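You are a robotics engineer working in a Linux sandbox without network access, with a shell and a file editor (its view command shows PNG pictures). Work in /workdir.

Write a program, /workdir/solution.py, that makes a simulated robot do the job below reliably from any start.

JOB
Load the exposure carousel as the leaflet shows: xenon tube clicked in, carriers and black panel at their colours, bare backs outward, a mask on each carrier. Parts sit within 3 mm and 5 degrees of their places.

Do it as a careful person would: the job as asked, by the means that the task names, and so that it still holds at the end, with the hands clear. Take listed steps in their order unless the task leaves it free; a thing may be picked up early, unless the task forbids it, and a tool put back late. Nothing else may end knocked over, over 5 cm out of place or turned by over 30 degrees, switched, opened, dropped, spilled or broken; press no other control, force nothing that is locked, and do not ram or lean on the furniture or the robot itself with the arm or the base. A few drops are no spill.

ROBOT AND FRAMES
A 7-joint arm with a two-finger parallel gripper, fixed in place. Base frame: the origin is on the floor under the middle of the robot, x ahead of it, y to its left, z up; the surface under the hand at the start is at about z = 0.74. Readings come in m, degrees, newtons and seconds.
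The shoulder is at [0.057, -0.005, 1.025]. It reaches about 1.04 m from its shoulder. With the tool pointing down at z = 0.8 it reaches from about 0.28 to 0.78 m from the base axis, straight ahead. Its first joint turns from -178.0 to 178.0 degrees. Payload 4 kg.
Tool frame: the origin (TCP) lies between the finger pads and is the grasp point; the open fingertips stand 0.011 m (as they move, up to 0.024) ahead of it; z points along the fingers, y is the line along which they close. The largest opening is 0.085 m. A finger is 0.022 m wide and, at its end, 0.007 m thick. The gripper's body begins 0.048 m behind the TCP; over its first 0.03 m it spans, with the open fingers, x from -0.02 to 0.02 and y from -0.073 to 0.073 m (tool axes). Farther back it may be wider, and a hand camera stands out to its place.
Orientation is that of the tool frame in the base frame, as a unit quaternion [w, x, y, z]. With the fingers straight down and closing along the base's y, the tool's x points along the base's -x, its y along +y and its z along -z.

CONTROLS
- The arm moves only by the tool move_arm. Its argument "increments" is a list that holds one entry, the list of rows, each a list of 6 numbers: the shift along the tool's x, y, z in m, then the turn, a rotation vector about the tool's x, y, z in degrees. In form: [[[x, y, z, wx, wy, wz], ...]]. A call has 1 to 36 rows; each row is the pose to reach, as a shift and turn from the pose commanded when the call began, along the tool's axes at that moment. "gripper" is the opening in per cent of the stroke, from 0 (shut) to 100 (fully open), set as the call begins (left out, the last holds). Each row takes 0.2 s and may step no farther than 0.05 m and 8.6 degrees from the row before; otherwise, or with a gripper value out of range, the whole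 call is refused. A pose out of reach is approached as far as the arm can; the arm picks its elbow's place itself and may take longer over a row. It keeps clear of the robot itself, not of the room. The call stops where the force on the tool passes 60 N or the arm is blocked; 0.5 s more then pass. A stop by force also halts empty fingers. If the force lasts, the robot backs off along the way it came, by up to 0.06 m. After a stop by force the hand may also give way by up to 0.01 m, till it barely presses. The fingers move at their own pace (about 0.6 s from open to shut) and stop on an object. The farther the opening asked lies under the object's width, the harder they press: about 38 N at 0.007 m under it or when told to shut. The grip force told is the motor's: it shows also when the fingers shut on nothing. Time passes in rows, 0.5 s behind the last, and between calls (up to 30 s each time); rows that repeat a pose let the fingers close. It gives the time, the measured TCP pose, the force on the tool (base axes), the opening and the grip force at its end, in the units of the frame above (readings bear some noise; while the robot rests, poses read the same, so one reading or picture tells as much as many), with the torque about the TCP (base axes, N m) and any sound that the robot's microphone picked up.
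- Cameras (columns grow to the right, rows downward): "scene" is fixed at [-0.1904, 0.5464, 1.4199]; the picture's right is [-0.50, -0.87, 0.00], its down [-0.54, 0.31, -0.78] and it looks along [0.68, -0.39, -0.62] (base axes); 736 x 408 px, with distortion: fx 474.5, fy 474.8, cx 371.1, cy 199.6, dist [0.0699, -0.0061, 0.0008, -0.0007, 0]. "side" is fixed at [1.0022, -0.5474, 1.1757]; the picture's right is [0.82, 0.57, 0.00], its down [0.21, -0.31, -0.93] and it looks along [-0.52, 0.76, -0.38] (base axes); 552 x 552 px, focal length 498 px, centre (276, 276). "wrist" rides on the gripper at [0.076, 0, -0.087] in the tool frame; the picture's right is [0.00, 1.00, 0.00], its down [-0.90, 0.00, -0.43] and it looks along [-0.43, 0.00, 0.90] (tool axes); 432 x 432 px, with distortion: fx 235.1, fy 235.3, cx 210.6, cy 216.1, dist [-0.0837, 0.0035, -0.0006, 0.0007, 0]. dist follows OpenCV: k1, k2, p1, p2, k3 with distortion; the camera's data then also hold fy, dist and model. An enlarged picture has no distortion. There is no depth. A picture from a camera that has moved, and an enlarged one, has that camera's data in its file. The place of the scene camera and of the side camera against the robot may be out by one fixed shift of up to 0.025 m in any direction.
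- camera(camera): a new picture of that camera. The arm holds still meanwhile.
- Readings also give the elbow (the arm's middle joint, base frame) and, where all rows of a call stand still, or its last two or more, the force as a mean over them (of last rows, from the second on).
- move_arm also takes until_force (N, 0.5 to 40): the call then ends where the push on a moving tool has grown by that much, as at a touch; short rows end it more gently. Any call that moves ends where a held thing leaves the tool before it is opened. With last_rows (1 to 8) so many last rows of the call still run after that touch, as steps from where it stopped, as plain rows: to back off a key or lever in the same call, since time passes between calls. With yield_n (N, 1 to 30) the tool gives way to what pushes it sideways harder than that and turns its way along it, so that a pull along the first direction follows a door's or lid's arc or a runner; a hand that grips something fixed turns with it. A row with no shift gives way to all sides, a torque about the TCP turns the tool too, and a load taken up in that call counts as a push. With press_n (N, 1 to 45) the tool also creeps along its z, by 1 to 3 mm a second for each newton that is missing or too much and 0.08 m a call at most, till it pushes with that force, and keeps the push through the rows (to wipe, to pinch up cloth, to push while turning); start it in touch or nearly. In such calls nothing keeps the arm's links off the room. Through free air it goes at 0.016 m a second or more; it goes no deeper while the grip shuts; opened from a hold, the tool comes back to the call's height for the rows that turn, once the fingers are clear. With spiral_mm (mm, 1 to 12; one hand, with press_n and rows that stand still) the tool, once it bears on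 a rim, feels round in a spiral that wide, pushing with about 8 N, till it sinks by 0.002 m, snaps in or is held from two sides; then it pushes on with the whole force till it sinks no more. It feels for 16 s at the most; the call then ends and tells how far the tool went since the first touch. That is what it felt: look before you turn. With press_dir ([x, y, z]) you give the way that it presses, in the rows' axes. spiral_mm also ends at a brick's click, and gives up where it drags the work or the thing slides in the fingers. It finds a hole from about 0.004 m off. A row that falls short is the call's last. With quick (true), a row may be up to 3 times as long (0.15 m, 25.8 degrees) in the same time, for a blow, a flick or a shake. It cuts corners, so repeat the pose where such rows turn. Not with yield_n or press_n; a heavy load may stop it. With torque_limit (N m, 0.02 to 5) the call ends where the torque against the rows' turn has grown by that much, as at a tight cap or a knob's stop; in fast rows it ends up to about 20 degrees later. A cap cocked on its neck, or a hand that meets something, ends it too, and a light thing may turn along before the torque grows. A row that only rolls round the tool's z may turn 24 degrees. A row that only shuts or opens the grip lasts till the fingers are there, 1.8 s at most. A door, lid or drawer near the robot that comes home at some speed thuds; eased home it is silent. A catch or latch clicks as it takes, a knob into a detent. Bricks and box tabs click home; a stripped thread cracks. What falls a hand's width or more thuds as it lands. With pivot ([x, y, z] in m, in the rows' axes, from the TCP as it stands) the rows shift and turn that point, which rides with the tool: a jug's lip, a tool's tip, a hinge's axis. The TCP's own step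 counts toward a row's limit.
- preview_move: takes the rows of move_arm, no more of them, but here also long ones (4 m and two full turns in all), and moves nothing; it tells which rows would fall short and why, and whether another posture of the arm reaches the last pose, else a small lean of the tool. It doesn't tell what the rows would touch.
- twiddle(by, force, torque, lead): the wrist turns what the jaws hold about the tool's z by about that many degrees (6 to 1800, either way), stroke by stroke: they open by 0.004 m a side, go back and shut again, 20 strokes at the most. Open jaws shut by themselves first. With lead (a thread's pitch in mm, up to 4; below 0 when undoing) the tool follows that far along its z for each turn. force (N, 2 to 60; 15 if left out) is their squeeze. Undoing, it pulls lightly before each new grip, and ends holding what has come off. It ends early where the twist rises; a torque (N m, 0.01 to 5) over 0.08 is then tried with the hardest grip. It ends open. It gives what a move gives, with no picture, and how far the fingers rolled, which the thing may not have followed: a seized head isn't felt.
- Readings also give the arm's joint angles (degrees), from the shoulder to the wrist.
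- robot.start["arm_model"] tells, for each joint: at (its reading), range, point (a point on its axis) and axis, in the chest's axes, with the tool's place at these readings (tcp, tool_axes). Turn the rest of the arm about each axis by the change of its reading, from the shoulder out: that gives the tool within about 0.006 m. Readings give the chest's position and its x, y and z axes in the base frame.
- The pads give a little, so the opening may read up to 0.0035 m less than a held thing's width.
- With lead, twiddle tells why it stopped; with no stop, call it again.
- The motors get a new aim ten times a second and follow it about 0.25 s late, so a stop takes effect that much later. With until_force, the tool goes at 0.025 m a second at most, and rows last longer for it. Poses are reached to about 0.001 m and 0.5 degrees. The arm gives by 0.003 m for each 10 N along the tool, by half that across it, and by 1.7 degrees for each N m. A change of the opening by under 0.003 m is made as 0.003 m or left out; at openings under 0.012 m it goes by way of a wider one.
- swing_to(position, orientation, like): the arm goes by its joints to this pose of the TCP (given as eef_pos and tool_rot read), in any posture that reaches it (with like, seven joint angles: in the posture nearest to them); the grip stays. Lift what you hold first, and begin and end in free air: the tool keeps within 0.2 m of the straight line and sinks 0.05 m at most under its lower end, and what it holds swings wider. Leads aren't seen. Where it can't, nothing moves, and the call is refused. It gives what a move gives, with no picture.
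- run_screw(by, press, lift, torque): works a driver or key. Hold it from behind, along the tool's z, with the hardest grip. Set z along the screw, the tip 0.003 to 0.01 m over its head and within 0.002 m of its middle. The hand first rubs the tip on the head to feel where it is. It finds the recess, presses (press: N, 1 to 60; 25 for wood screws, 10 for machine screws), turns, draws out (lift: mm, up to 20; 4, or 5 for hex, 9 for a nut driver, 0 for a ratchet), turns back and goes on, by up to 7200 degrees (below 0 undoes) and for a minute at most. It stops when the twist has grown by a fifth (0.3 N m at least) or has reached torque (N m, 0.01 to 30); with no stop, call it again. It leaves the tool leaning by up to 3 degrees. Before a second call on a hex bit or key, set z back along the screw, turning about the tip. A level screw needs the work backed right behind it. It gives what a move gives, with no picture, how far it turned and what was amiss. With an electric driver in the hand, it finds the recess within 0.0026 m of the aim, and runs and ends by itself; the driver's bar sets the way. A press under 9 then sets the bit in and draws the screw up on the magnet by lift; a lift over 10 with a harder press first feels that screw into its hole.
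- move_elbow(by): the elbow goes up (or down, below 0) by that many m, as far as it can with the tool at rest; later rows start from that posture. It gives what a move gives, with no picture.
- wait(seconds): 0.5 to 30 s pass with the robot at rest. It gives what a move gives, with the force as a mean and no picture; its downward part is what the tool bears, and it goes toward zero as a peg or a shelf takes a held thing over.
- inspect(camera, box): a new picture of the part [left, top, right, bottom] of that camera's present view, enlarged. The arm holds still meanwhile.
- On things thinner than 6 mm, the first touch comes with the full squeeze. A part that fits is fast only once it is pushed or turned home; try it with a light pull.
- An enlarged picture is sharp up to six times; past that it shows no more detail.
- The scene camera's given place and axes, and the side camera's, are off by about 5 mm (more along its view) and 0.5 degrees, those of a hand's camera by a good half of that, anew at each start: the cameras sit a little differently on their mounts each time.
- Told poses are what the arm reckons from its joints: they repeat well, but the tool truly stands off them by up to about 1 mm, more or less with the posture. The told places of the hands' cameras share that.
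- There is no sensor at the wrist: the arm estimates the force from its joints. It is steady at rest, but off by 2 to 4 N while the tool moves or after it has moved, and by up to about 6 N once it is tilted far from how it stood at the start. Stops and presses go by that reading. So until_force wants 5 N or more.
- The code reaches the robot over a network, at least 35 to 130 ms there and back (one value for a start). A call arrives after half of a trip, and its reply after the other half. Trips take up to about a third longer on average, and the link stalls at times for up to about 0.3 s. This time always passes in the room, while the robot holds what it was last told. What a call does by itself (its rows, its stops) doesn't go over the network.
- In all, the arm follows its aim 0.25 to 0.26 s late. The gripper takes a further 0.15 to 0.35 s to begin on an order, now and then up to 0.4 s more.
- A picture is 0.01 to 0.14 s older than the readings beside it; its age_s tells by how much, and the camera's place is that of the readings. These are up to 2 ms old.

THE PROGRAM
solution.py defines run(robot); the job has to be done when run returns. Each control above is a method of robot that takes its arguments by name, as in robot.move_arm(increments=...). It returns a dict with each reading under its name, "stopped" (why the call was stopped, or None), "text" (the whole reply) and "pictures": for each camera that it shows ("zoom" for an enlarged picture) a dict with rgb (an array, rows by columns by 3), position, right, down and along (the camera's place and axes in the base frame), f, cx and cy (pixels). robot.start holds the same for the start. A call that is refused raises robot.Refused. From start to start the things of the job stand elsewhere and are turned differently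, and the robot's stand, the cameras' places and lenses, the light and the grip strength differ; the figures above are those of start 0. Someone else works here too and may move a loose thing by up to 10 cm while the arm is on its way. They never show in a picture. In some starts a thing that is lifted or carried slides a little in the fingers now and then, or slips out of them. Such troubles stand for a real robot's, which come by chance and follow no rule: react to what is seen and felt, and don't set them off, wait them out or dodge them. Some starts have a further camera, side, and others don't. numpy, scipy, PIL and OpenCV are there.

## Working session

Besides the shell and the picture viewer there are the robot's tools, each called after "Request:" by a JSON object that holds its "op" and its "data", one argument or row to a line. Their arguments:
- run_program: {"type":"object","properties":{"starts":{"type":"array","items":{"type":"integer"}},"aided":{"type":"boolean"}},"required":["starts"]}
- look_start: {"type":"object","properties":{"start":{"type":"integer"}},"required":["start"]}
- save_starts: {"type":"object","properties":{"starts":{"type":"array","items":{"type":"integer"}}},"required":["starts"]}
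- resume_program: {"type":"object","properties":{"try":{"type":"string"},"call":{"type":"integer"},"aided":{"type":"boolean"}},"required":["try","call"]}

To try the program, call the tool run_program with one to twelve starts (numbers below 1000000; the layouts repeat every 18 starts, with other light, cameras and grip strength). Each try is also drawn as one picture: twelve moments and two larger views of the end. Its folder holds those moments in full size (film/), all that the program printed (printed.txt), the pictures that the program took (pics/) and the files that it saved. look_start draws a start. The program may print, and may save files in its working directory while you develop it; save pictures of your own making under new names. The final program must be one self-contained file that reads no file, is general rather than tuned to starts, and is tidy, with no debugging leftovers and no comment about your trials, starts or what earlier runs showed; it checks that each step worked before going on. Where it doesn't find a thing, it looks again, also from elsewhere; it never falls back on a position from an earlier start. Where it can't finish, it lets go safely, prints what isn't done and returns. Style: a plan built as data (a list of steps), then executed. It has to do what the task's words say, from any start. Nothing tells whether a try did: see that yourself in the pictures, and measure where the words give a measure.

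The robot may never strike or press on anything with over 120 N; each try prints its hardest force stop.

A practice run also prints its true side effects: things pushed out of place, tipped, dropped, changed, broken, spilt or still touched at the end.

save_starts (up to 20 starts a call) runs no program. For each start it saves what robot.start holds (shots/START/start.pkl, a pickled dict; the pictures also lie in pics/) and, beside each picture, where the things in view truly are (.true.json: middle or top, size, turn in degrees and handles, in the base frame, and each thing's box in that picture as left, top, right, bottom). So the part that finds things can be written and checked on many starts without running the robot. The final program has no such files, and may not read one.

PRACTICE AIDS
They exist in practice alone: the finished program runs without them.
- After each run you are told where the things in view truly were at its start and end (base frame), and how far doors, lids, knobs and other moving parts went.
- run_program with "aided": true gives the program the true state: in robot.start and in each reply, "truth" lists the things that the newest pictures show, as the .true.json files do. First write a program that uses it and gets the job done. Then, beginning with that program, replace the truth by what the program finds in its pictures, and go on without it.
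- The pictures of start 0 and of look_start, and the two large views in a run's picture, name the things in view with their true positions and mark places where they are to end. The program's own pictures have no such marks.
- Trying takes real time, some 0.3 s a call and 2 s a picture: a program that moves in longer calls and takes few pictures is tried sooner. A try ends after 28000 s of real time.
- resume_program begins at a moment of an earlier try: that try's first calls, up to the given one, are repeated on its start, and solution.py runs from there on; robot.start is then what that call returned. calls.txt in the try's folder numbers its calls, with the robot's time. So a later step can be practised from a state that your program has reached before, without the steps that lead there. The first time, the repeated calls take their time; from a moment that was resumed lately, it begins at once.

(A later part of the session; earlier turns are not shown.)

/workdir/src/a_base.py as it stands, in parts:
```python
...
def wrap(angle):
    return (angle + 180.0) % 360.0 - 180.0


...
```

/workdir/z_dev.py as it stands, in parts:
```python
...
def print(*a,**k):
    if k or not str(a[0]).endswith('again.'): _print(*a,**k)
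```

Request:
{"op": "run_program", "data": {
  "starts": [148,149,150,151,152,153,154,155,156,157,158,159],
  "aided": false
}}

```text
start 148: the program ran to its end; ended at 1048 s after 787 calls; force stops 0; side effects: none; picture: runs/020_start148/film.png
truly, at the start (base frame, m): red specimen carrier middle [0.349, 0.649, 0.81], turned -38.0 degrees; cover mask middle [0.457, 0.11, 0.759], turned 132.0 degrees; yellow specimen carrier middle [0.247, 0.627, 0.81], turned -38.0 degrees; cover mask middle [0.521, 0.08, 0.759], turned 100.0 degrees; green specimen carrier middle [0.245, 0.731, 0.81], turned -38.0 degrees; cover mask middle [0.537, -0.002, 0.759], turned -4.0 degrees; blue specimen carrier middle [0.299, 0.586, 0.81], turned -38.0 degrees; cover mask middle [0.594, 0.249, 0.759], turned 141.0 degrees; purple specimen carrier middle [0.401, 0.609, 0.81], turned -38.0 degrees; cover mask middle [0.61, 0.155, 0.759], turned 39.0 degrees; orange specimen carrier middle [0.297, 0.69, 0.81], turned -38.0 degrees; cover mask middle [0.677, 0.103, 0.759], turned -147.0 degrees; black panel middle [0.196, 0.668, 0.81], turned -38.0 degrees; filter cylinder middle [0.412, 0.198, 0.802], turned -152.0 degrees; filter cover middle [0.733, 0.257, 0.75], turned 155.0 degrees; xenon tube middle [0.351, 0.546, 0.806], turned -38.0 degrees
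truly, at the end (base frame, m): red specimen carrier middle [0.388, 0.317, 0.81], turned 135.0 degrees; cover mask middle [0.507, 0.33, 0.785], turned 58.0 degrees; yellow specimen carrier middle [0.45, 0.296, 0.81], turned -174.0 degrees; cover mask middle [0.468, 0.443, 0.785], turned -19.0 degrees; green specimen carrier middle [0.507, 0.331, 0.81], turned -122.0 degrees; cover mask middle [0.515, 0.396, 0.785], turned -70.0 degrees; blue specimen carrier middle [0.514, 0.396, 0.81], turned -70.0 degrees; cover mask middle [0.401, 0.435, 0.785], turned 33.0 degrees; purple specimen carrier middle [0.468, 0.443, 0.81], turned -19.0 degrees; cover mask middle [0.45, 0.296, 0.785], turned 6.0 degrees; orange specimen carrier middle [0.401, 0.435, 0.81], turned 33.0 degrees; cover mask middle [0.388, 0.317, 0.785], turned -45.0 degrees; black panel middle [0.366, 0.38, 0.81], turned 84.0 degrees; filter cylinder middle [0.441, 0.37, 0.812], turned -1.0 degrees; filter cover middle [0.441, 0.37, 0.877], turned -165.0 degrees; xenon tube middle [0.442, 0.371, 0.806], turned 169.0 degrees
The yellow: it slipped out of the fingers; looking again.
The yellow: it slipped out of the fingers; looking again.
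The green: it slipped out of the fingers; looking again.
The carousel is loaded.

start 149: the program ran to its end; ended at 1052 s after 763 calls; force stops 0; side effects: none; picture: runs/020_start149/film.png
truly, at the start (base frame, m): red specimen carrier middle [0.354, 0.492, 0.81], turned -53.0 degrees; cover mask middle [0.5, 0.101, 0.759], turned -58.0 degrees; yellow specimen carrier middle [0.251, 0.496, 0.81], turned -53.0 degrees; cover mask middle [0.622, -0.065, 0.759], turned -99.0 degrees; green specimen carrier middle [0.274, 0.597, 0.81], turned -53.0 degrees; cover mask middle [0.72, 0.032, 0.759], turned -111.0 degrees; blue specimen carrier middle [0.291, 0.443, 0.81], turned -53.0 degrees; cover mask middle [0.591, 0.078, 0.759], turned -24.0 degrees; purple specimen carrier middle [0.394, 0.44, 0.81], turned -53.0 degrees; cover mask middle [0.766, 0.139, 0.759], turned 106.0 degrees; orange specimen carrier middle [0.314, 0.544, 0.81], turned -53.0 degrees; cover mask middle [0.686, -0.1, 0.759], turned -37.0 degrees; black panel middle [0.211, 0.548, 0.81], turned -53.0 degrees; filter cylinder middle [0.518, 0.418, 0.802], turned -167.0 degrees; filter cover middle [0.691, 0.185, 0.75], turned -3.0 degrees; xenon tube middle [0.331, 0.391, 0.806], turned -53.0 degrees
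truly, at the end (base frame, m): red specimen carrier middle [0.495, 0.211, 0.81], turned 135.0 degrees; cover mask middle [0.613, 0.225, 0.785], turned -122.0 degrees; yellow specimen carrier middle [0.556, 0.189, 0.81], turned -174.0 degrees; cover mask middle [0.507, 0.33, 0.785], turned -148.0 degrees; green specimen carrier middle [0.613, 0.225, 0.81], turned -123.0 degrees; cover mask middle [0.494, 0.211, 0.785], turned -45.0 degrees; blue specimen carrier middle [0.62, 0.29, 0.81], turned -70.0 degrees; cover mask middle [0.621, 0.29, 0.785], turned 109.0 degrees; purple specimen carrier middle [0.573, 0.337, 0.81], turned -19.0 degrees; cover mask middle [0.573, 0.337, 0.785], turned -18.0 degrees; orange specimen carrier middle [0.507, 0.33, 0.81], turned 32.0 degrees; cover mask middle [0.556, 0.19, 0.785], turned 6.0 degrees; black panel middle [0.472, 0.273, 0.81], turned 83.0 degrees; filter cylinder middle [0.548, 0.266, 0.812], turned -141.0 degrees; filter cover middle [0.547, 0.266, 0.877], turned 170.0 degrees; xenon tube middle [0.548, 0.265, 0.806], turned 169.0 degrees
The cylinder: it slipped out of the fingers; looking again.
The yellow: it slipped out of the fingers; looking again.
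The purple: it slipped out of the fingers; looking again.
The carousel is loaded.

start 150: the program ran to its end; ended at 1371 s after 887 calls; force stops 0; side effects: none; picture: runs/020_start150/film.png
truly, at the start (base frame, m): red specimen carrier middle [0.439, 0.495, 0.81], turned -60.0 degrees; cover mask middle [0.61, 0.094, 0.759], turned 40.0 degrees; yellow specimen carrier middle [0.336, 0.513, 0.81], turned -60.0 degrees; cover mask middle [0.614, 0.004, 0.759], turned 129.0 degrees; green specimen carrier middle [0.373, 0.61, 0.81], turned -60.0 degrees; cover mask middle [0.841, -0.078, 0.759], turned 47.0 degrees; blue specimen carrier middle [0.369, 0.456, 0.81], turned -60.0 degrees; cover mask middle [0.742, 0.161, 0.759], turned 96.0 degrees; purple specimen carrier middle [0.471, 0.438, 0.81], turned -60.0 degrees; cover mask middle [0.804, 0.1, 0.759], turned 65.0 degrees; orange specimen carrier middle [0.406, 0.552, 0.81], turned -60.0 degrees; cover mask middle [0.713, 0.048, 0.759], turned -56.0 degrees; black panel middle [0.304, 0.57, 0.81], turned -60.0 degrees; filter cylinder middle [0.695, -0.042, 0.802], turned 6.0 degrees; filter cover middle [0.862, 0.001, 0.75], turned 42.0 degrees; xenon tube middle [0.401, 0.398, 0.806], turned -60.0 degrees
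truly, at the end (base frame, m): red specimen carrier middle [0.565, 0.211, 0.81], turned 136.0 degrees; cover mask middle [0.579, 0.33, 0.785], turned 32.0 degrees; yellow specimen carrier middle [0.628, 0.189, 0.81], turned -174.0 degrees; cover mask middle [0.628, 0.19, 0.785], turned -174.0 degrees; green specimen carrier middle [0.684, 0.225, 0.81], turned -122.0 degrees; cover mask middle [0.645, 0.337, 0.785], turned -20.0 degrees; blue specimen carrier middle [0.69, 0.291, 0.81], turned -70.0 degrees; cover mask middle [0.684, 0.224, 0.785], turned 58.0 degrees; purple specimen carrier middle [0.644, 0.337, 0.81], turned -19.0 degrees; cover mask middle [0.69, 0.29, 0.785], turned 108.0 degrees; orange specimen carrier middle [0.578, 0.33, 0.81], turned 32.0 degrees; cover mask middle [0.564, 0.211, 0.785], turned -43.0 degrees; black panel middle [0.543, 0.273, 0.81], turned 83.0 degrees; filter cylinder middle [0.619, 0.266, 0.812], turned 37.0 degrees; filter cover middle [0.619, 0.267, 0.877], turned 18.0 degrees; xenon tube middle [0.619, 0.265, 0.806], turned 169.0 degrees
The green: it slipped out of the fingers; looking again.
The blue: it slipped out of the fingers; looking again.
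The red: it slipped out of the fingers; looking again.
The orange: it slipped out of the fingers; looking again.
The mask: it slipped out of the fingers; looking again.
The carousel is loaded.

start 151: the program ran to its end; ended at 781 s after 616 calls; force stops 0; side effects: none; picture: runs/020_start151/film.png
truly, at the start (base frame, m): red specimen carrier middle [0.227, 0.515, 0.81], turned -28.0 degrees; cover mask middle [0.459, 0.148, 0.759], turned -139.0 degrees; yellow specimen carrier middle [0.131, 0.475, 0.81], turned -28.0 degrees; cover mask middle [0.403, 0.181, 0.759], turned -56.0 degrees; green specimen carrier middle [0.11, 0.576, 0.81], turned -28.0 degrees; cover mask middle [0.545, 0.075, 0.759], turned 48.0 degrees; blue specimen carrier middle [0.189, 0.444, 0.81], turned -28.0 degrees; cover mask middle [0.481, 0.238, 0.759], turned 63.0 degrees; purple specimen carrier middle [0.285, 0.484, 0.81], turned -28.0 degrees; cover mask middle [0.551, 0.179, 0.759], turned -15.0 degrees; orange specimen carrier middle [0.168, 0.546, 0.81], turned -28.0 degrees; cover mask middle [0.645, 0.088, 0.759], turned -12.0 degrees; black panel middle [0.072, 0.506, 0.81], turned -28.0 degrees; filter cylinder middle [0.624, 0.211, 0.802], turned -165.0 degrees; filter cover middle [0.628, 0.33, 0.75], turned 34.0 degrees; xenon tube middle [0.248, 0.413, 0.806], turned -28.0 degrees
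truly, at the end (base frame, m): red specimen carrier middle [0.388, 0.318, 0.81], turned 135.0 degrees; cover mask middle [0.451, 0.296, 0.785], turned -173.0 degrees; yellow specimen carrier middle [0.451, 0.296, 0.81], turned -173.0 degrees; cover mask middle [0.514, 0.397, 0.785], turned 110.0 degrees; green specimen carrier middle [0.506, 0.33, 0.81], turned -122.0 degrees; cover mask middle [0.506, 0.331, 0.785], turned 58.0 degrees; blue specimen carrier middle [0.513, 0.396, 0.81], turned -70.0 degrees; cover mask middle [0.388, 0.318, 0.785], turned 135.0 degrees; purple specimen carrier middle [0.467, 0.443, 0.81], turned -19.0 degrees; cover mask middle [0.467, 0.443, 0.785], turned 161.0 degrees; orange specimen carrier middle [0.401, 0.435, 0.81], turned 32.0 degrees; cover mask middle [0.401, 0.436, 0.785], turned 32.0 degrees; black panel middle [0.366, 0.38, 0.81], turned 83.0 degrees; filter cylinder middle [0.442, 0.371, 0.812], turned -150.0 degrees; filter cover middle [0.442, 0.371, 0.877], turned 165.0 degrees; xenon tube middle [0.442, 0.371, 0.806], turned 169.0 degrees
The carousel is loaded.

start 152: the program ran to its end; ended at 848 s after 658 calls; force stops 0; side effects: none; picture: runs/020_start152/film.png
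truly, at the start (base frame, m): red specimen carrier middle [0.274, 0.462, 0.81], turned -68.0 degrees; cover mask middle [0.547, 0.138, 0.759], turned 154.0 degrees; yellow specimen carrier middle [0.175, 0.493, 0.81], turned -68.0 degrees; cover mask middle [0.59, 0.027, 0.759], turned -32.0 degrees; green specimen carrier middle [0.224, 0.585, 0.81], turned -68.0 degrees; cover mask middle [0.701, 0.015, 0.759], turned -111.0 degrees; blue specimen carrier middle [0.199, 0.432, 0.81], turned -68.0 degrees; cover mask middle [0.586, 0.239, 0.759], turned 48.0 degrees; purple specimen carrier middle [0.298, 0.401, 0.81], turned -68.0 degrees; cover mask middle [0.677, 0.228, 0.759], turned 164.0 degrees; orange specimen carrier middle [0.249, 0.523, 0.81], turned -68.0 degrees; cover mask middle [0.628, 0.084, 0.759], turned 25.0 degrees; black panel middle [0.15, 0.555, 0.81], turned -68.0 degrees; filter cylinder middle [0.736, 0.1, 0.802], turned -47.0 degrees; filter cover middle [0.469, 0.093, 0.75], turned 69.0 degrees; xenon tube middle [0.224, 0.371, 0.806], turned -68.0 degrees
truly, at the end (base frame, m): red specimen carrier middle [0.423, 0.282, 0.81], turned 135.0 degrees; cover mask middle [0.549, 0.362, 0.785], turned -71.0 degrees; yellow specimen carrier middle [0.486, 0.26, 0.81], turned -173.0 degrees; cover mask middle [0.503, 0.407, 0.785], turned 161.0 degrees; green specimen carrier middle [0.542, 0.295, 0.81], turned -122.0 degrees; cover mask middle [0.486, 0.261, 0.785], turned -173.0 degrees; blue specimen carrier middle [0.549, 0.361, 0.81], turned -71.0 degrees; cover mask middle [0.423, 0.282, 0.785], turned -46.0 degrees; purple specimen carrier middle [0.503, 0.408, 0.81], turned -18.0 degrees; cover mask middle [0.437, 0.4, 0.785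], turned -148.0 degrees; orange specimen carrier middle [0.437, 0.4, 0.81], turned 32.0 degrees; cover mask middle [0.542, 0.294, 0.785], turned 58.0 degrees; black panel middle [0.401, 0.345, 0.81], turned 84.0 degrees; filter cylinder middle [0.477, 0.335, 0.812], turned 115.0 degrees; filter cover middle [0.476, 0.335, 0.877], turned -148.0 degrees; xenon tube middle [0.477, 0.336, 0.806], turned 49.0 degrees
The carousel is loaded.

start 153: the program ran to its end; ended at 908 s after 692 calls; force stops 0; side effects: none; picture: runs/020_start153/film.png
truly, at the start (base frame, m): red specimen carrier middle [0.444, 0.572, 0.81], turned -55.0 degrees; cover mask middle [0.546, 0.133, 0.759], turned -128.0 degrees; yellow specimen carrier middle [0.34, 0.58, 0.81], turned -55.0 degrees; cover mask middle [0.673, 0.077, 0.759], turned 157.0 degrees; green specimen carrier middle [0.368, 0.68, 0.81], turned -55.0 degrees; cover mask middle [0.713, 0.006, 0.759], turned -27.0 degrees; blue specimen carrier middle [0.378, 0.526, 0.81], turned -55.0 degrees; cover mask middle [0.72, 0.197, 0.759], turned 30.0 degrees; purple specimen carrier middle [0.481, 0.518, 0.81], turned -55.0 degrees; cover mask middle [0.584, 0.041, 0.759], turned -78.0 degrees; orange specimen carrier middle [0.406, 0.626, 0.81], turned -55.0 degrees; cover mask middle [0.756, 0.142, 0.759], turned -98.0 degrees; black panel middle [0.303, 0.635, 0.81], turned -55.0 degrees; filter cylinder middle [0.411, 0.277, 0.802], turned -21.0 degrees; filter cover middle [0.8, 0.226, 0.75], turned -56.0 degrees; xenon tube middle [0.416, 0.472, 0.806], turned -55.0 degrees
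truly, at the end (base frame, m): red specimen carrier middle [0.53, 0.247, 0.81], turned 135.0 degrees; cover mask middle [0.609, 0.373, 0.785], turned 160.0 degrees; yellow specimen carrier middle [0.591, 0.225, 0.81], turned -173.0 degrees; cover mask middle [0.543, 0.364, 0.785], turned -148.0 degrees; green specimen carrier middle [0.647, 0.26, 0.81], turned -122.0 degrees; cover mask middle [0.646, 0.26, 0.785], turned 58.0 degrees; blue specimen carrier middle [0.656, 0.325, 0.81], turned -71.0 degrees; cover mask middle [0.53, 0.246, 0.785], turned -45.0 degrees; purple specimen carrier middle [0.609, 0.372, 0.81], turned -20.0 degrees; cover mask middle [0.592, 0.225, 0.785], turned -173.0 degrees; orange specimen carrier middle [0.543, 0.364, 0.81], turned 32.0 degrees; cover mask middle [0.656, 0.326, 0.785], turned -70.0 degrees; black panel middle [0.507, 0.31, 0.81], turned 84.0 degrees; filter cylinder middle [0.583, 0.3, 0.812], turned -171.0 degrees; filter cover middle [0.583, 0.299, 0.877], turned -19.0 degrees; xenon tube middle [0.583, 0.301, 0.806], turned -137.0 degrees
The cover: it is not where it was seen; looking again.
The mask: it slipped out of the fingers; looking again.
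The carousel is loaded.

start 154: the program ran to its end; ended at 849 s after 669 calls; force stops 0; side effects: none; picture: runs/020_start154/film.png
truly, at the start (base frame, m): red specimen carrier middle [0.269, 0.479, 0.81], turned -21.0 degrees; cover mask middle [0.565, 0.036, 0.759], turned -62.0 degrees; yellow specimen carrier middle [0.179, 0.427, 0.81], turned -21.0 degrees; cover mask middle [0.641, 0.046, 0.759], turned -127.0 degrees; green specimen carrier middle [0.146, 0.526, 0.81], turned -21.0 degrees; cover mask middle [0.641, -0.08, 0.759], turned -108.0 degrees; blue specimen carrier middle [0.241, 0.404, 0.81], turned -21.0 degrees; cover mask middle [0.685, 0.139, 0.759], turned -121.0 degrees; purple specimen carrier middle [0.331, 0.455, 0.81], turned -21.0 degrees; cover mask middle [0.665, -0.012, 0.759], turned 117.0 degrees; orange specimen carrier middle [0.208, 0.502, 0.81], turned -21.0 degrees; cover mask middle [0.596, -0.039, 0.759], turned 95.0 degrees; black panel middle [0.117, 0.451, 0.81], turned -21.0 degrees; filter cylinder middle [0.647, 0.247, 0.802], turned 108.0 degrees; filter cover middle [0.757, 0.067, 0.75], turned -140.0 degrees; xenon tube middle [0.302, 0.38, 0.806], turned -21.0 degrees
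truly, at the end (base frame, m): red specimen carrier middle [0.459, 0.247, 0.81], turned 136.0 degrees; cover mask middle [0.538, 0.373, 0.785], turned 162.0 degrees; yellow specimen carrier middle [0.522, 0.225, 0.81], turned -174.0 degrees; cover mask middle [0.576, 0.261, 0.785], turned -123.0 degrees; green specimen carrier middle [0.577, 0.26, 0.81], turned -123.0 degrees; cover mask middle [0.458, 0.247, 0.785], turned -44.0 degrees; blue specimen carrier middle [0.585, 0.326, 0.81], turned -71.0 degrees; cover mask middle [0.522, 0.225, 0.785], turned -174.0 degrees; purple specimen carrier middle [0.537, 0.373, 0.81], turned -19.0 degrees; cover mask middle [0.585, 0.326, 0.785], turned 110.0 degrees; orange specimen carrier middle [0.472, 0.365, 0.81], turned 33.0 degrees; cover mask middle [0.472, 0.365, 0.785], turned 33.0 degrees; black panel middle [0.437, 0.309, 0.81], turned 83.0 degrees; filter cylinder middle [0.512, 0.3, 0.812], turned 22.0 degrees; filter cover middle [0.512, 0.299, 0.877], turned 123.0 degrees; xenon tube middle [0.513, 0.301, 0.806], turned 169.0 degrees
The carousel is loaded.

start 155: the program ran to its end; ended at 897 s after 694 calls; force stops 0; side effects: none; picture: runs/020_start155/film.png
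truly, at the start (base frame, m): red specimen carrier middle [0.367, 0.333, 0.81], turned -70.0 degrees; cover mask middle [0.427, 0.142, 0.759], turned 84.0 degrees; yellow specimen carrier middle [0.269, 0.367, 0.81], turned -70.0 degrees; cover mask middle [0.675, -0.036, 0.759], turned 69.0 degrees; green specimen carrier middle [0.322, 0.457, 0.81], turned -70.0 degrees; cover mask middle [0.602, -0.072, 0.759], turned -119.0 degrees; blue specimen carrier middle [0.292, 0.305, 0.81], turned -70.0 degrees; cover mask middle [0.567, 0.035, 0.759], turned 82.0 degrees; purple specimen carrier middle [0.39, 0.271, 0.81], turned -70.0 degrees; cover mask middle [0.637, 0.13, 0.759], turned -58.0 degrees; orange specimen carrier middle [0.344, 0.395, 0.81], turned -70.0 degrees; cover mask middle [0.735, -0.085, 0.759], turned 168.0 degrees; black panel middle [0.247, 0.429, 0.81], turned -70.0 degrees; filter cylinder middle [0.728, 0.081, 0.802], turned 9.0 degrees; filter cover middle [0.704, 0.301, 0.75], turned 136.0 degrees; xenon tube middle [0.314, 0.243, 0.806], turned -70.0 degrees
truly, at the end (base frame, m): red specimen carrier middle [0.495, 0.211, 0.81], turned 135.0 degrees; cover mask middle [0.574, 0.337, 0.785], turned -20.0 degrees; yellow specimen carrier middle [0.556, 0.19, 0.81], turned -174.0 degrees; cover mask middle [0.555, 0.19, 0.785], turned 6.0 degrees; green specimen carrier middle [0.613, 0.225, 0.81], turned -122.0 degrees; cover mask middle [0.613, 0.226, 0.785], turned -122.0 degrees; blue specimen carrier middle [0.62, 0.29, 0.81], turned -71.0 degrees; cover mask middle [0.621, 0.29, 0.785], turned -71.0 degrees; purple specimen carrier middle [0.574, 0.337, 0.81], turned -19.0 degrees; cover mask middle [0.508, 0.33, 0.785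], turned 33.0 degrees; orange specimen carrier middle [0.508, 0.33, 0.81], turned 32.0 degrees; cover mask middle [0.495, 0.211, 0.785], turned 135.0 degrees; black panel middle [0.473, 0.274, 0.81], turned 83.0 degrees; filter cylinder middle [0.548, 0.265, 0.812], turned -54.0 degrees; filter cover middle [0.548, 0.264, 0.877], turned 110.0 degrees; xenon tube middle [0.548, 0.265, 0.806], turned -71.0 degrees
The cover: it slipped out of the fingers; looking again.
The carousel is loaded.

start 156: the program ran to its end; ended at 870 s after 680 calls; force stops 0; side effects: none; picture: runs/020_start156/film.png
truly, at the start (base frame, m): red specimen carrier middle [0.272, 0.401, 0.81], turned -49.0 degrees; cover mask middle [0.567, 0.073, 0.759], turned 115.0 degrees; yellow specimen carrier middle [0.168, 0.398, 0.81], turned -49.0 degrees; cover mask middle [0.701, 0.078, 0.759], turned -123.0 degrees; green specimen carrier middle [0.185, 0.5, 0.81], turned -49.0 degrees; cover mask middle [0.668, -0.048, 0.759], turned 93.0 degrees; blue specimen carrier middle [0.211, 0.348, 0.81], turned -49.0 degrees; cover mask middle [0.609, 0.158, 0.759], turned 118.0 degrees; purple specimen carrier middle [0.315, 0.351, 0.81], turned -49.0 degrees; cover mask middle [0.62, 0.03, 0.759], turned 112.0 degrees; orange specimen carrier middle [0.228, 0.45, 0.81], turned -49.0 degrees; cover mask middle [0.803, 0.114, 0.759], turned 74.0 degrees; black panel middle [0.125, 0.448, 0.81], turned -49.0 degrees; filter cylinder middle [0.536, -0.023, 0.802], turned -49.0 degrees; filter cover middle [0.459, 0.131, 0.75], turned -146.0 degrees; xenon tube middle [0.254, 0.298, 0.806], turned -49.0 degrees
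truly, at the end (base frame, m): red specimen carrier middle [0.459, 0.247, 0.81], turned 134.0 degrees; cover mask middle [0.521, 0.225, 0.785], turned 7.0 degrees; yellow specimen carrier middle [0.521, 0.225, 0.81], turned -174.0 degrees; cover mask middle [0.459, 0.247, 0.785], turned -46.0 degrees; green specimen carrier middle [0.577, 0.26, 0.81], turned -123.0 degrees; cover mask middle [0.473, 0.365, 0.785], turned 31.0 degrees; blue specimen carrier middle [0.585, 0.326, 0.81], turned -71.0 degrees; cover mask middle [0.585, 0.326, 0.785], turned 108.0 degrees; purple specimen carrier middle [0.538, 0.372, 0.81], turned -20.0 degrees; cover mask middle [0.577, 0.261, 0.785], turned 56.0 degrees; orange specimen carrier middle [0.472, 0.365, 0.81], turned 31.0 degrees; cover mask middle [0.538, 0.372, 0.785], turned -19.0 degrees; black panel middle [0.437, 0.31, 0.81], turned 83.0 degrees; filter cylinder middle [0.512, 0.301, 0.812], turned -94.0 degrees; filter cover middle [0.511, 0.301, 0.877], turned 41.0 degrees; xenon tube middle [0.513, 0.301, 0.806], turned -20.0 degrees
The carousel is loaded.

start 157: the program ran to its end; ended at 873 s after 671 calls; force stops 0; side effects: none; picture: runs/020_start157/film.png
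truly, at the start (base frame, m): red specimen carrier middle [0.386, 0.663, 0.81], turned -37.0 degrees; cover mask middle [0.513, 0.164, 0.759], turned -123.0 degrees; yellow specimen carrier middle [0.285, 0.638, 0.81], turned -37.0 degrees; cover mask middle [0.672, 0.096, 0.759], turned -93.0 degrees; green specimen carrier middle [0.28, 0.742, 0.81], turned -37.0 degrees; cover mask middle [0.619, -0.002, 0.759], turned -34.0 degrees; blue specimen carrier middle [0.338, 0.599, 0.81], turned -37.0 degrees; cover mask middle [0.674, 0.351, 0.759], turned -59.0 degrees; purple specimen carrier middle [0.439, 0.624, 0.81], turned -37.0 degrees; cover mask middle [0.622, 0.324, 0.759], turned 76.0 degrees; orange specimen carrier middle [0.333, 0.702, 0.81], turned -37.0 degrees; cover mask middle [0.612, 0.183, 0.759], turned -21.0 degrees; black panel middle [0.232, 0.678, 0.81], turned -37.0 degrees; filter cylinder middle [0.318, 0.418, 0.802], turned 4.0 degrees; filter cover middle [0.494, 0.234, 0.75], turned -24.0 degrees; xenon tube middle [0.391, 0.56, 0.806], turned -37.0 degrees
truly, at the end (base frame, m): red specimen carrier middle [0.424, 0.353, 0.81], turned 135.0 degrees; cover mask middle [0.549, 0.432, 0.785], turned 110.0 degrees; yellow specimen carrier middle [0.485, 0.331, 0.81], turned -174.0 degrees; cover mask middle [0.436, 0.471, 0.785], turned -148.0 degrees; green specimen carrier middle [0.542, 0.366, 0.81], turned -122.0 degrees; cover mask middle [0.485, 0.331, 0.785], turned 6.0 degrees; blue specimen carrier middle [0.549, 0.432, 0.81], turned -70.0 degrees; cover mask middle [0.503, 0.479, 0.785], turned -19.0 degrees; purple specimen carrier middle [0.502, 0.479, 0.81], turned -19.0 degrees; cover mask middle [0.424, 0.353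, 0.785], turned 134.0 degrees; orange specimen carrier middle [0.437, 0.471, 0.81], turned 32.0 degrees; cover mask middle [0.543, 0.366, 0.785], turned 58.0 degrees; black panel middle [0.402, 0.416, 0.81], turned 84.0 degrees; filter cylinder middle [0.477, 0.406, 0.812], turned 178.0 degrees; filter cover middle [0.476, 0.405, 0.877], turned 124.0 degrees; xenon tube middle [0.477, 0.407, 0.806], turned 170.0 degrees
The carousel is loaded.

start 158: the program ran to its end; ended at 809 s after 643 calls; force stops 0; side effects: none; picture: runs/020_start158/film.png
truly, at the start (base frame, m): red specimen carrier middle [0.35, 0.559, 0.81], turned -66.0 degrees; cover mask middle [0.559, 0.183, 0.759], turned 123.0 degrees; yellow specimen carrier middle [0.25, 0.587, 0.81], turned -66.0 degrees; cover mask middle [0.656, 0.083, 0.759], turned 107.0 degrees; green specimen carrier middle [0.296, 0.679, 0.81], turned -66.0 degrees; cover mask middle [0.728, 0.016, 0.759], turned -161.0 degrees; blue specimen carrier middle [0.276, 0.526, 0.81], turned -66.0 degrees; cover mask middle [0.697, 0.276, 0.759], turned 36.0 degrees; purple specimen carrier middle [0.376, 0.498, 0.81], turned -66.0 degrees; cover mask middle [0.655, 0.171, 0.759], turned -40.0 degrees; orange specimen carrier middle [0.323, 0.619, 0.81], turned -66.0 degrees; cover mask middle [0.748, 0.163, 0.759], turned -114.0 degrees; black panel middle [0.223, 0.647, 0.81], turned -66.0 degrees; filter cylinder middle [0.529, 0.259, 0.802], turned -143.0 degrees; filter cover middle [0.793, 0.254, 0.75], turned 0.0 degrees; xenon tube middle [0.303, 0.466, 0.806], turned -66.0 degrees
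truly, at the end (base frame, m): red specimen carrier middle [0.494, 0.353, 0.81], turned 135.0 degrees; cover mask middle [0.613, 0.365, 0.785], turned 58.0 degrees; yellow specimen carrier middle [0.556, 0.331, 0.81], turned -174.0 degrees; cover mask middle [0.507, 0.471, 0.785], turned 32.0 degrees; green specimen carrier middle [0.613, 0.366, 0.81], turned -122.0 degrees; cover mask middle [0.495, 0.353, 0.785], turned -45.0 degrees; blue specimen carrier middle [0.62, 0.431, 0.81], turned -70.0 degrees; cover mask middle [0.574, 0.478, 0.785], turned -20.0 degrees; purple specimen carrier middle [0.574, 0.478, 0.81], turned -19.0 degrees; cover mask middle [0.556, 0.331, 0.785], turned 6.0 degrees; orange specimen carrier middle [0.508, 0.471, 0.81], turned 32.0 degrees; cover mask middle [0.62, 0.432, 0.785], turned -70.0 degrees; black panel middle [0.472, 0.415, 0.81], turned 83.0 degrees; filter cylinder middle [0.548, 0.407, 0.812], turned 137.0 degrees; filter cover middle [0.547, 0.408, 0.877], turned -43.0 degrees; xenon tube middle [0.548, 0.407, 0.806], turned 141.0 degrees
The carousel is loaded.

start 159: the program ran to its end; ended at 1240 s after 921 calls; force stops 0; side effects: none; picture: runs/020_start159/film.png
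truly, at the start (base frame, m): red specimen carrier middle [0.303, 0.548, 0.81], turned -48.0 degrees; cover mask middle [0.407, 0.182, 0.759], turned -11.0 degrees; yellow specimen carrier middle [0.2, 0.543, 0.81], turned -48.0 degrees; cover mask middle [0.523, 0.066, 0.759], turned 93.0 degrees; green specimen carrier middle [0.215, 0.646, 0.81], turned -48.0 degrees; cover mask middle [0.626, 0.008, 0.759], turned -80.0 degrees; blue specimen carrier middle [0.244, 0.495, 0.81], turned -48.0 degrees; cover mask middle [0.579, 0.208, 0.759], turned 101.0 degrees; purple specimen carrier middle [0.348, 0.5, 0.81], turned -48.0 degrees; cover mask middle [0.454, 0.097, 0.759], turned -17.0 degrees; orange specimen carrier middle [0.259, 0.597, 0.81], turned -48.0 degrees; cover mask middle [0.634, 0.072, 0.759], turned -44.0 degrees; black panel middle [0.155, 0.592, 0.81], turned -48.0 degrees; filter cylinder middle [0.617, 0.366, 0.802], turned -138.0 degrees; filter cover middle [0.675, 0.169, 0.75], turned 116.0 degrees; xenon tube middle [0.289, 0.446, 0.806], turned -48.0 degrees
truly, at the end (base frame, m): red specimen carrier middle [0.424, 0.282, 0.81], turned 135.0 degrees; cover mask middle [0.436, 0.4, 0.785], turned 32.0 degrees; yellow specimen carrier middle [0.486, 0.26, 0.81], turned -173.0 degrees; cover mask middle [0.486, 0.261, 0.785], turned 7.0 degrees; green specimen carrier middle [0.542, 0.295, 0.81], turned -121.0 degrees; cover mask middle [0.502, 0.408, 0.785], turned 161.0 degrees; blue specimen carrier middle [0.549, 0.361, 0.81], turned -70.0 degrees; cover mask middle [0.542, 0.296, 0.785], turned 59.0 degrees; purple specimen carrier middle [0.502, 0.408, 0.81], turned -19.0 degrees; cover mask middle [0.424, 0.281, 0.785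], turned -45.0 degrees; orange specimen carrier middle [0.436, 0.4, 0.81], turned 32.0 degrees; cover mask middle [0.549, 0.361, 0.785], turned 110.0 degrees; black panel middle [0.402, 0.345, 0.81], turned 84.0 degrees; filter cylinder middle [0.477, 0.335, 0.812], turned 44.0 degrees; filter cover middle [0.476, 0.335, 0.877], turned -46.0 degrees; xenon tube middle [0.477, 0.336, 0.806], turned -139.0 degrees
The purple: it slipped out of the fingers; looking again.
The black: it slipped out of the fingers; looking again.
The black: it is not where it was seen; looking again.
The mask: it does not go into its guide; looking again.
The carousel is loaded.
```

```bash
cd /workdir && md5sum solution.py old/final_A.py runs/020_start148/solution.py; ls runs/020_start148 runs/020_start148/film; tail -5 runs/020_start148/calls.txt | cut -c1-200; for s in $(seq 148 159); do echo -n "$s: "; grep -c -i -E "snap|click" runs/020_start$s/calls.txt; done | tr '\n' ' '
```

```text
c4754a08c2820a4b9b29bc26135cd046  solution.py
c4754a08c2820a4b9b29bc26135cd046  old/final_A.py
c4754a08c2820a4b9b29bc26135cd046  runs/020_start148/solution.py
runs/020_start148:
calls.txt
film
film.png
pics
printed.txt
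solution.py

runs/020_start148/film:
00_0s.png
01_39s.png
02_81s.png
03_118s.png
04_165s.png
05_228s.png
06_370s.png
07_511s.png
08_664s.png
09_778s.png
10_915s.png
11_1048s.png
783 1044.4 s move_arm
784 1044.5 s inspect
785 1046.1 s move_arm
786 1046.2 s inspect
787 1047.6 s move_arm
148: 0 149: 0 150: 0 151: 0 152: 0 153: 0 154: 0 155: 0 156: 0 157: 0 158: 0 159: 0 
```

View /workdir/runs/020_start159/film.png

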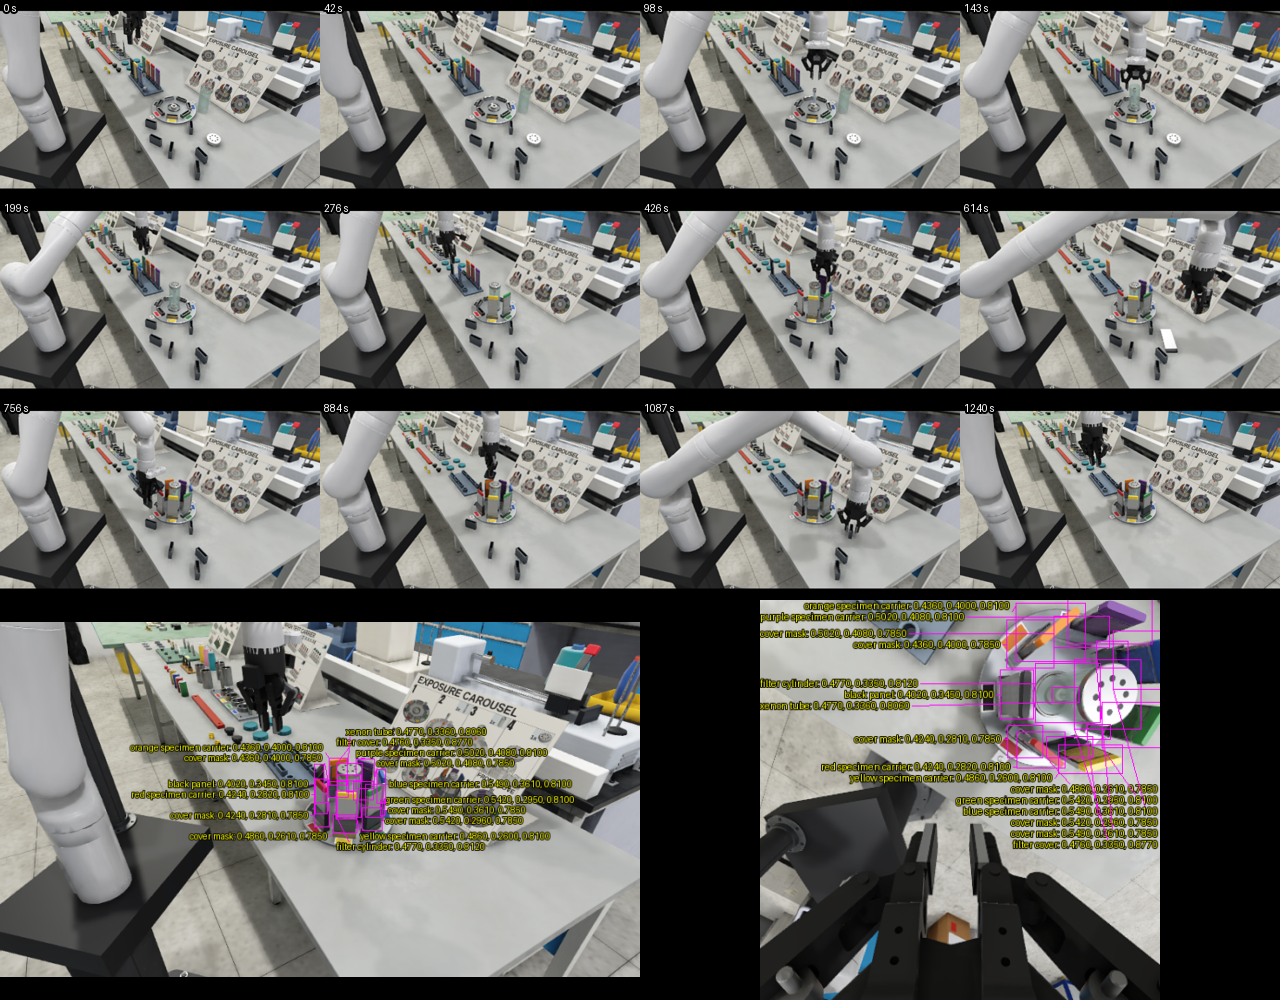

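```bash
cd /workdir && cat runs/020_start159/printed.txt | cut -c1-200; cat > t60.py <<'EOF'
import numpy as np, cv2, glob
# end poses as told after the run: red, yellow, green, blue, purple, orange, black (x,y,yaw); masks (x,y,yaw); cylinder, cover, tube (x,y), in mm
E={148:("388 317 135 450 296 -174 507 331 -122 514 396 -70 468 443 -19 401 435 33 366 380 84","507 330 58 468 443 -19 515 396 -70 401 435 33 450 296 6 388 317 -45","441 370 441 370 442 371"),
149:("495 211 135 556 189 -174 613 225 -123 620 290 -70 573 337 -19 507 330 32 472 273 83","613 225 -122 507 330 -148 494 211 -45 621 290 109 573 337 -18 556 190 6","548 266 547 266 548 265"),
150:("565 211 136 628 189 -174 684 225 -122 690 291 -70 644 337 -19 578 330 32 543 273 83","579 330 32 628 190 -174 645 337 -20 684 224 58 690 290 108 564 211 -43","619 266 619 267 619 265"),
151:("388 318 135 451 296 -173 506 330 -122 513 396 -70 467 443 -19 401 435 32 366 380 83","451 296 -173 514 397 110 506 331 58 388 318 135 467 443 161 401 436 32","442 371 442 371 442 371"),
152:("423 282 135 486 260 -173 542 295 -122 549 361 -71 503 408 -18 437 400 32 401 345 84","549 362 -71 503 407 161 486 261 -173 423 282 -46 437 400 -148 542 294 58","477 335 476 335 477 336"),
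153:("530 247 135 591 225 -173 647 260 -122 656 325 -71 609 372 -20 543 364 32 507 310 84","609 373 160 543 364 -148 646 260 58 530 246 -45 592 225 -173 656 326 -70","583 300 583 299 583 301"),
154:("459 247 136 522 225 -174 577 260 -123 585 326 -71 537 373 -19 472 365 33 437 309 83","538 373 162 576 261 -123 458 247 -44 522 225 -174 585 326 110 472 365 33","512 300 512 299 513 301"),
155:("495 211 135 556 190 -174 613 225 -122 620 290 -71 574 337 -19 508 330 32 473 274 83","574 337 -20 555 190 6 613 226 -122 621 290 -71 508 330 33 495 211 135","548 265 548 264 548 265"),
156:("459 247 134 521 225 -174 577 260 -123 585 326 -71 538 372 -20 472 365 31 437 310 83","521 225 7 459 247 -46 473 365 31 585 326 108 577 261 56 538 372 -19","512 301 511 301 513 301"),
157:("424 353 135 485 331 -174 542 366 -122 549 432 -70 502 479 -19 437 471 32 402 416 84","549 432 110 436 471 -148 485 331 6 503 479 -19 424 353 134 543 366 58","477 406 476 405 477 407"),
158:("494 353 135 556 331 -174 613 366 -122 620 431 -70 574 478 -19 508 471 32 472 415 83","613 365 58 507 471 32 495 353 -45 574 478 -20 556 331 6 620 432 -70","548 407 547 408 548 407"),
159:("424 282 135 486 260 -173 542 295 -121 549 361 -70 502 408 -19 436 400 32 402 345 84","436 400 32 486 261 7 502 408 161 542 296 59 424 281 -45 549 361 110","477 335 476 335 477 336")}
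yaw=135+np.arange(7)*360/7; wrap=lambda a,p:(a+p/2)%p-p/2
for s,(c,m,k) in E.items():
    c,m,k=[np.array(t.split(),float).reshape(-1,n) for t,n in ((c,3),(m,3),(k,2))]
    slots=k[2]+76*np.c_[np.cos(np.radians(yaw+90)),np.sin(np.radians(yaw+90))]
    d=np.linalg.norm(m[:,None,:2]-slots[:6],axis=2); i=d.argmin(1)
    print(s,'carriers %.1f mm %.1f deg | masks %.1f mm %.1f deg, one each: %s | centre parts %.1f mm'%(np.linalg.norm(c[:,:2]-slots,axis=1).max(),abs(wrap(c[:,2]-yaw,360)).max(),d.min(1).max(),abs(wrap(m[:,2]-yaw[i],180)).max(),len(set(i))==6,np.linalg.norm(k-k[2],axis=1).max()))
ims=[]
for s in E:
    f=sorted(glob.glob(f'runs/020_start{s}/film/*.png'))[-1]; im=cv2.imread(f); h,w=im.shape[:2]
    im=cv2.resize(im[int(h*.12):int(h*.82),int(w*.25):int(w*.8)],(400,282),interpolation=cv2.INTER_CUBIC); cv2.putText(im,str(s),(4,18),0,.6,(0,255,255),2); ims.append(im)
cv2.imwrite('m1.png',np.vstack([np.hstack(ims[i:i+4]) for i in (0,4,8)]))
EOF
python3 t60.py
```

```text
The purple: it slipped out of the fingers; looking again.
The black: it slipped out of the fingers; looking again.
The black: it is not where it was seen; looking again.
The mask: it does not go into its guide; looking again.
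The carousel is loaded.
148 carriers 0.9 mm 0.9 deg | masks 1.3 mm 0.9 deg, one each: True | centre parts 1.4 mm
149 carriers 0.9 mm 0.9 deg | masks 1.3 mm 1.3 deg, one each: True | centre parts 1.4 mm
150 carriers 1.2 mm 1.0 deg | masks 1.3 mm 2.0 deg, one each: True | centre parts 2.0 mm
151 carriers 0.8 mm 0.7 deg | masks 0.9 mm 0.7 deg, one each: True | centre parts 0.0 mm
152 carriers 0.9 mm 1.3 deg | masks 1.7 mm 1.0 deg, one each: True | centre parts 1.4 mm
153 carriers 1.7 mm 0.7 deg | masks 1.5 mm 0.7 deg, one each: True | centre parts 2.0 mm
154 carriers 1.1 mm 1.0 deg | masks 1.4 mm 1.3 deg, one each: True | centre parts 2.2 mm
155 carriers 0.9 mm 0.6 deg | masks 1.6 mm 0.9 deg, one each: True | centre parts 1.0 mm
156 carriers 0.7 mm 1.1 deg | masks 0.7 mm 1.9 deg, one each: True | centre parts 2.0 mm
157 carriers 0.9 mm 0.7 deg | masks 1.7 mm 1.0 deg, one each: True | centre parts 2.2 mm
158 carriers 1.2 mm 0.7 deg | masks 1.7 mm 0.7 deg, one each: True | centre parts 1.4 mm
159 carriers 0.9 mm 1.1 deg | masks 1.5 mm 1.1 deg, one each: True | centre parts 1.4 mm
```

View /workdir/m1.png

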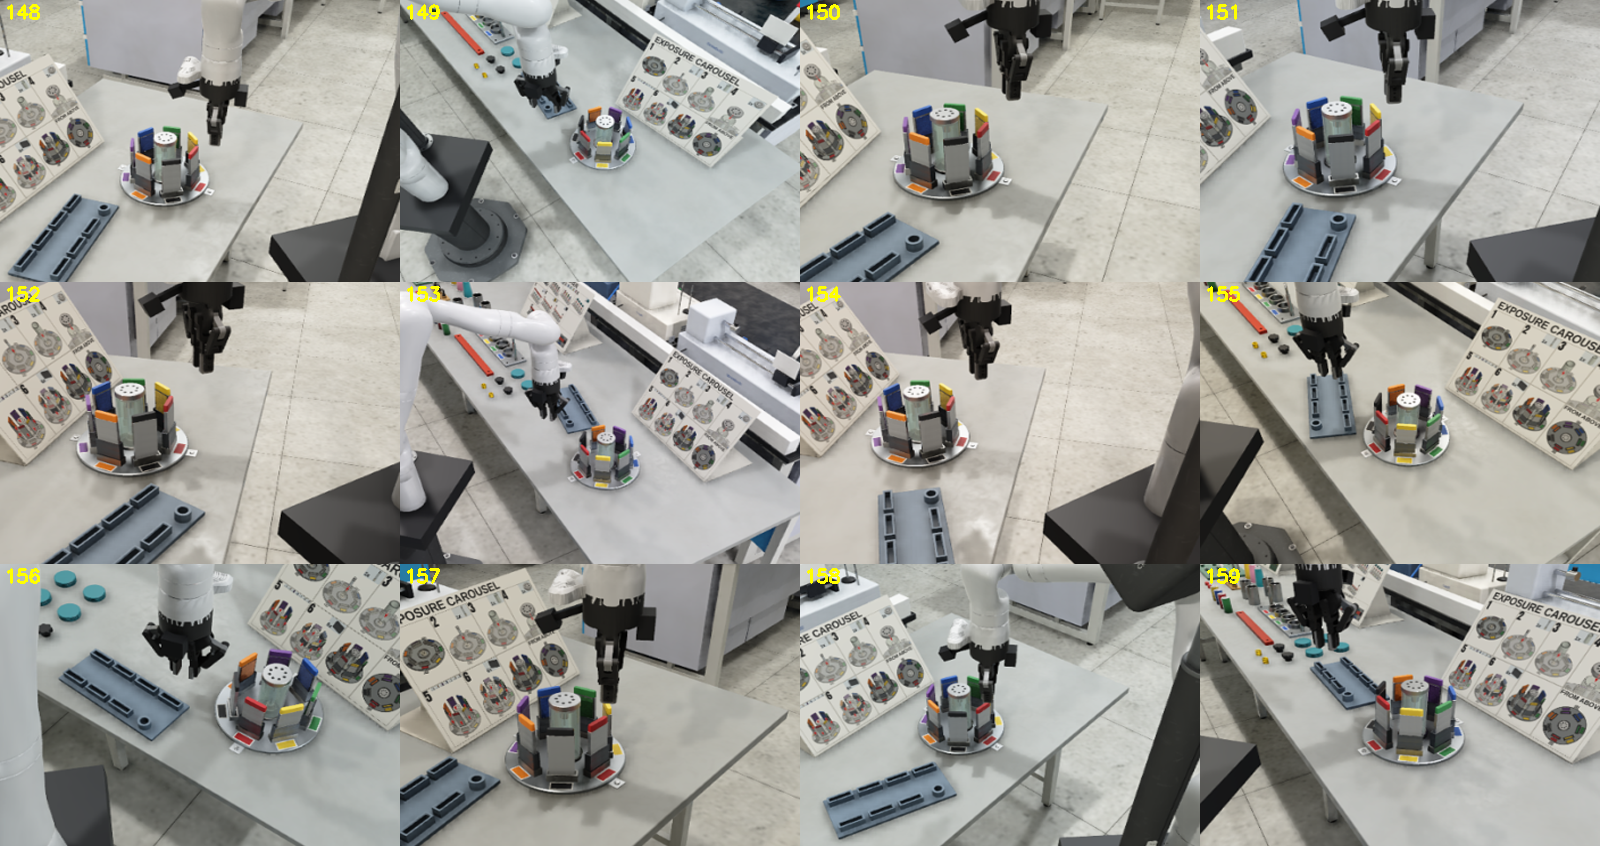

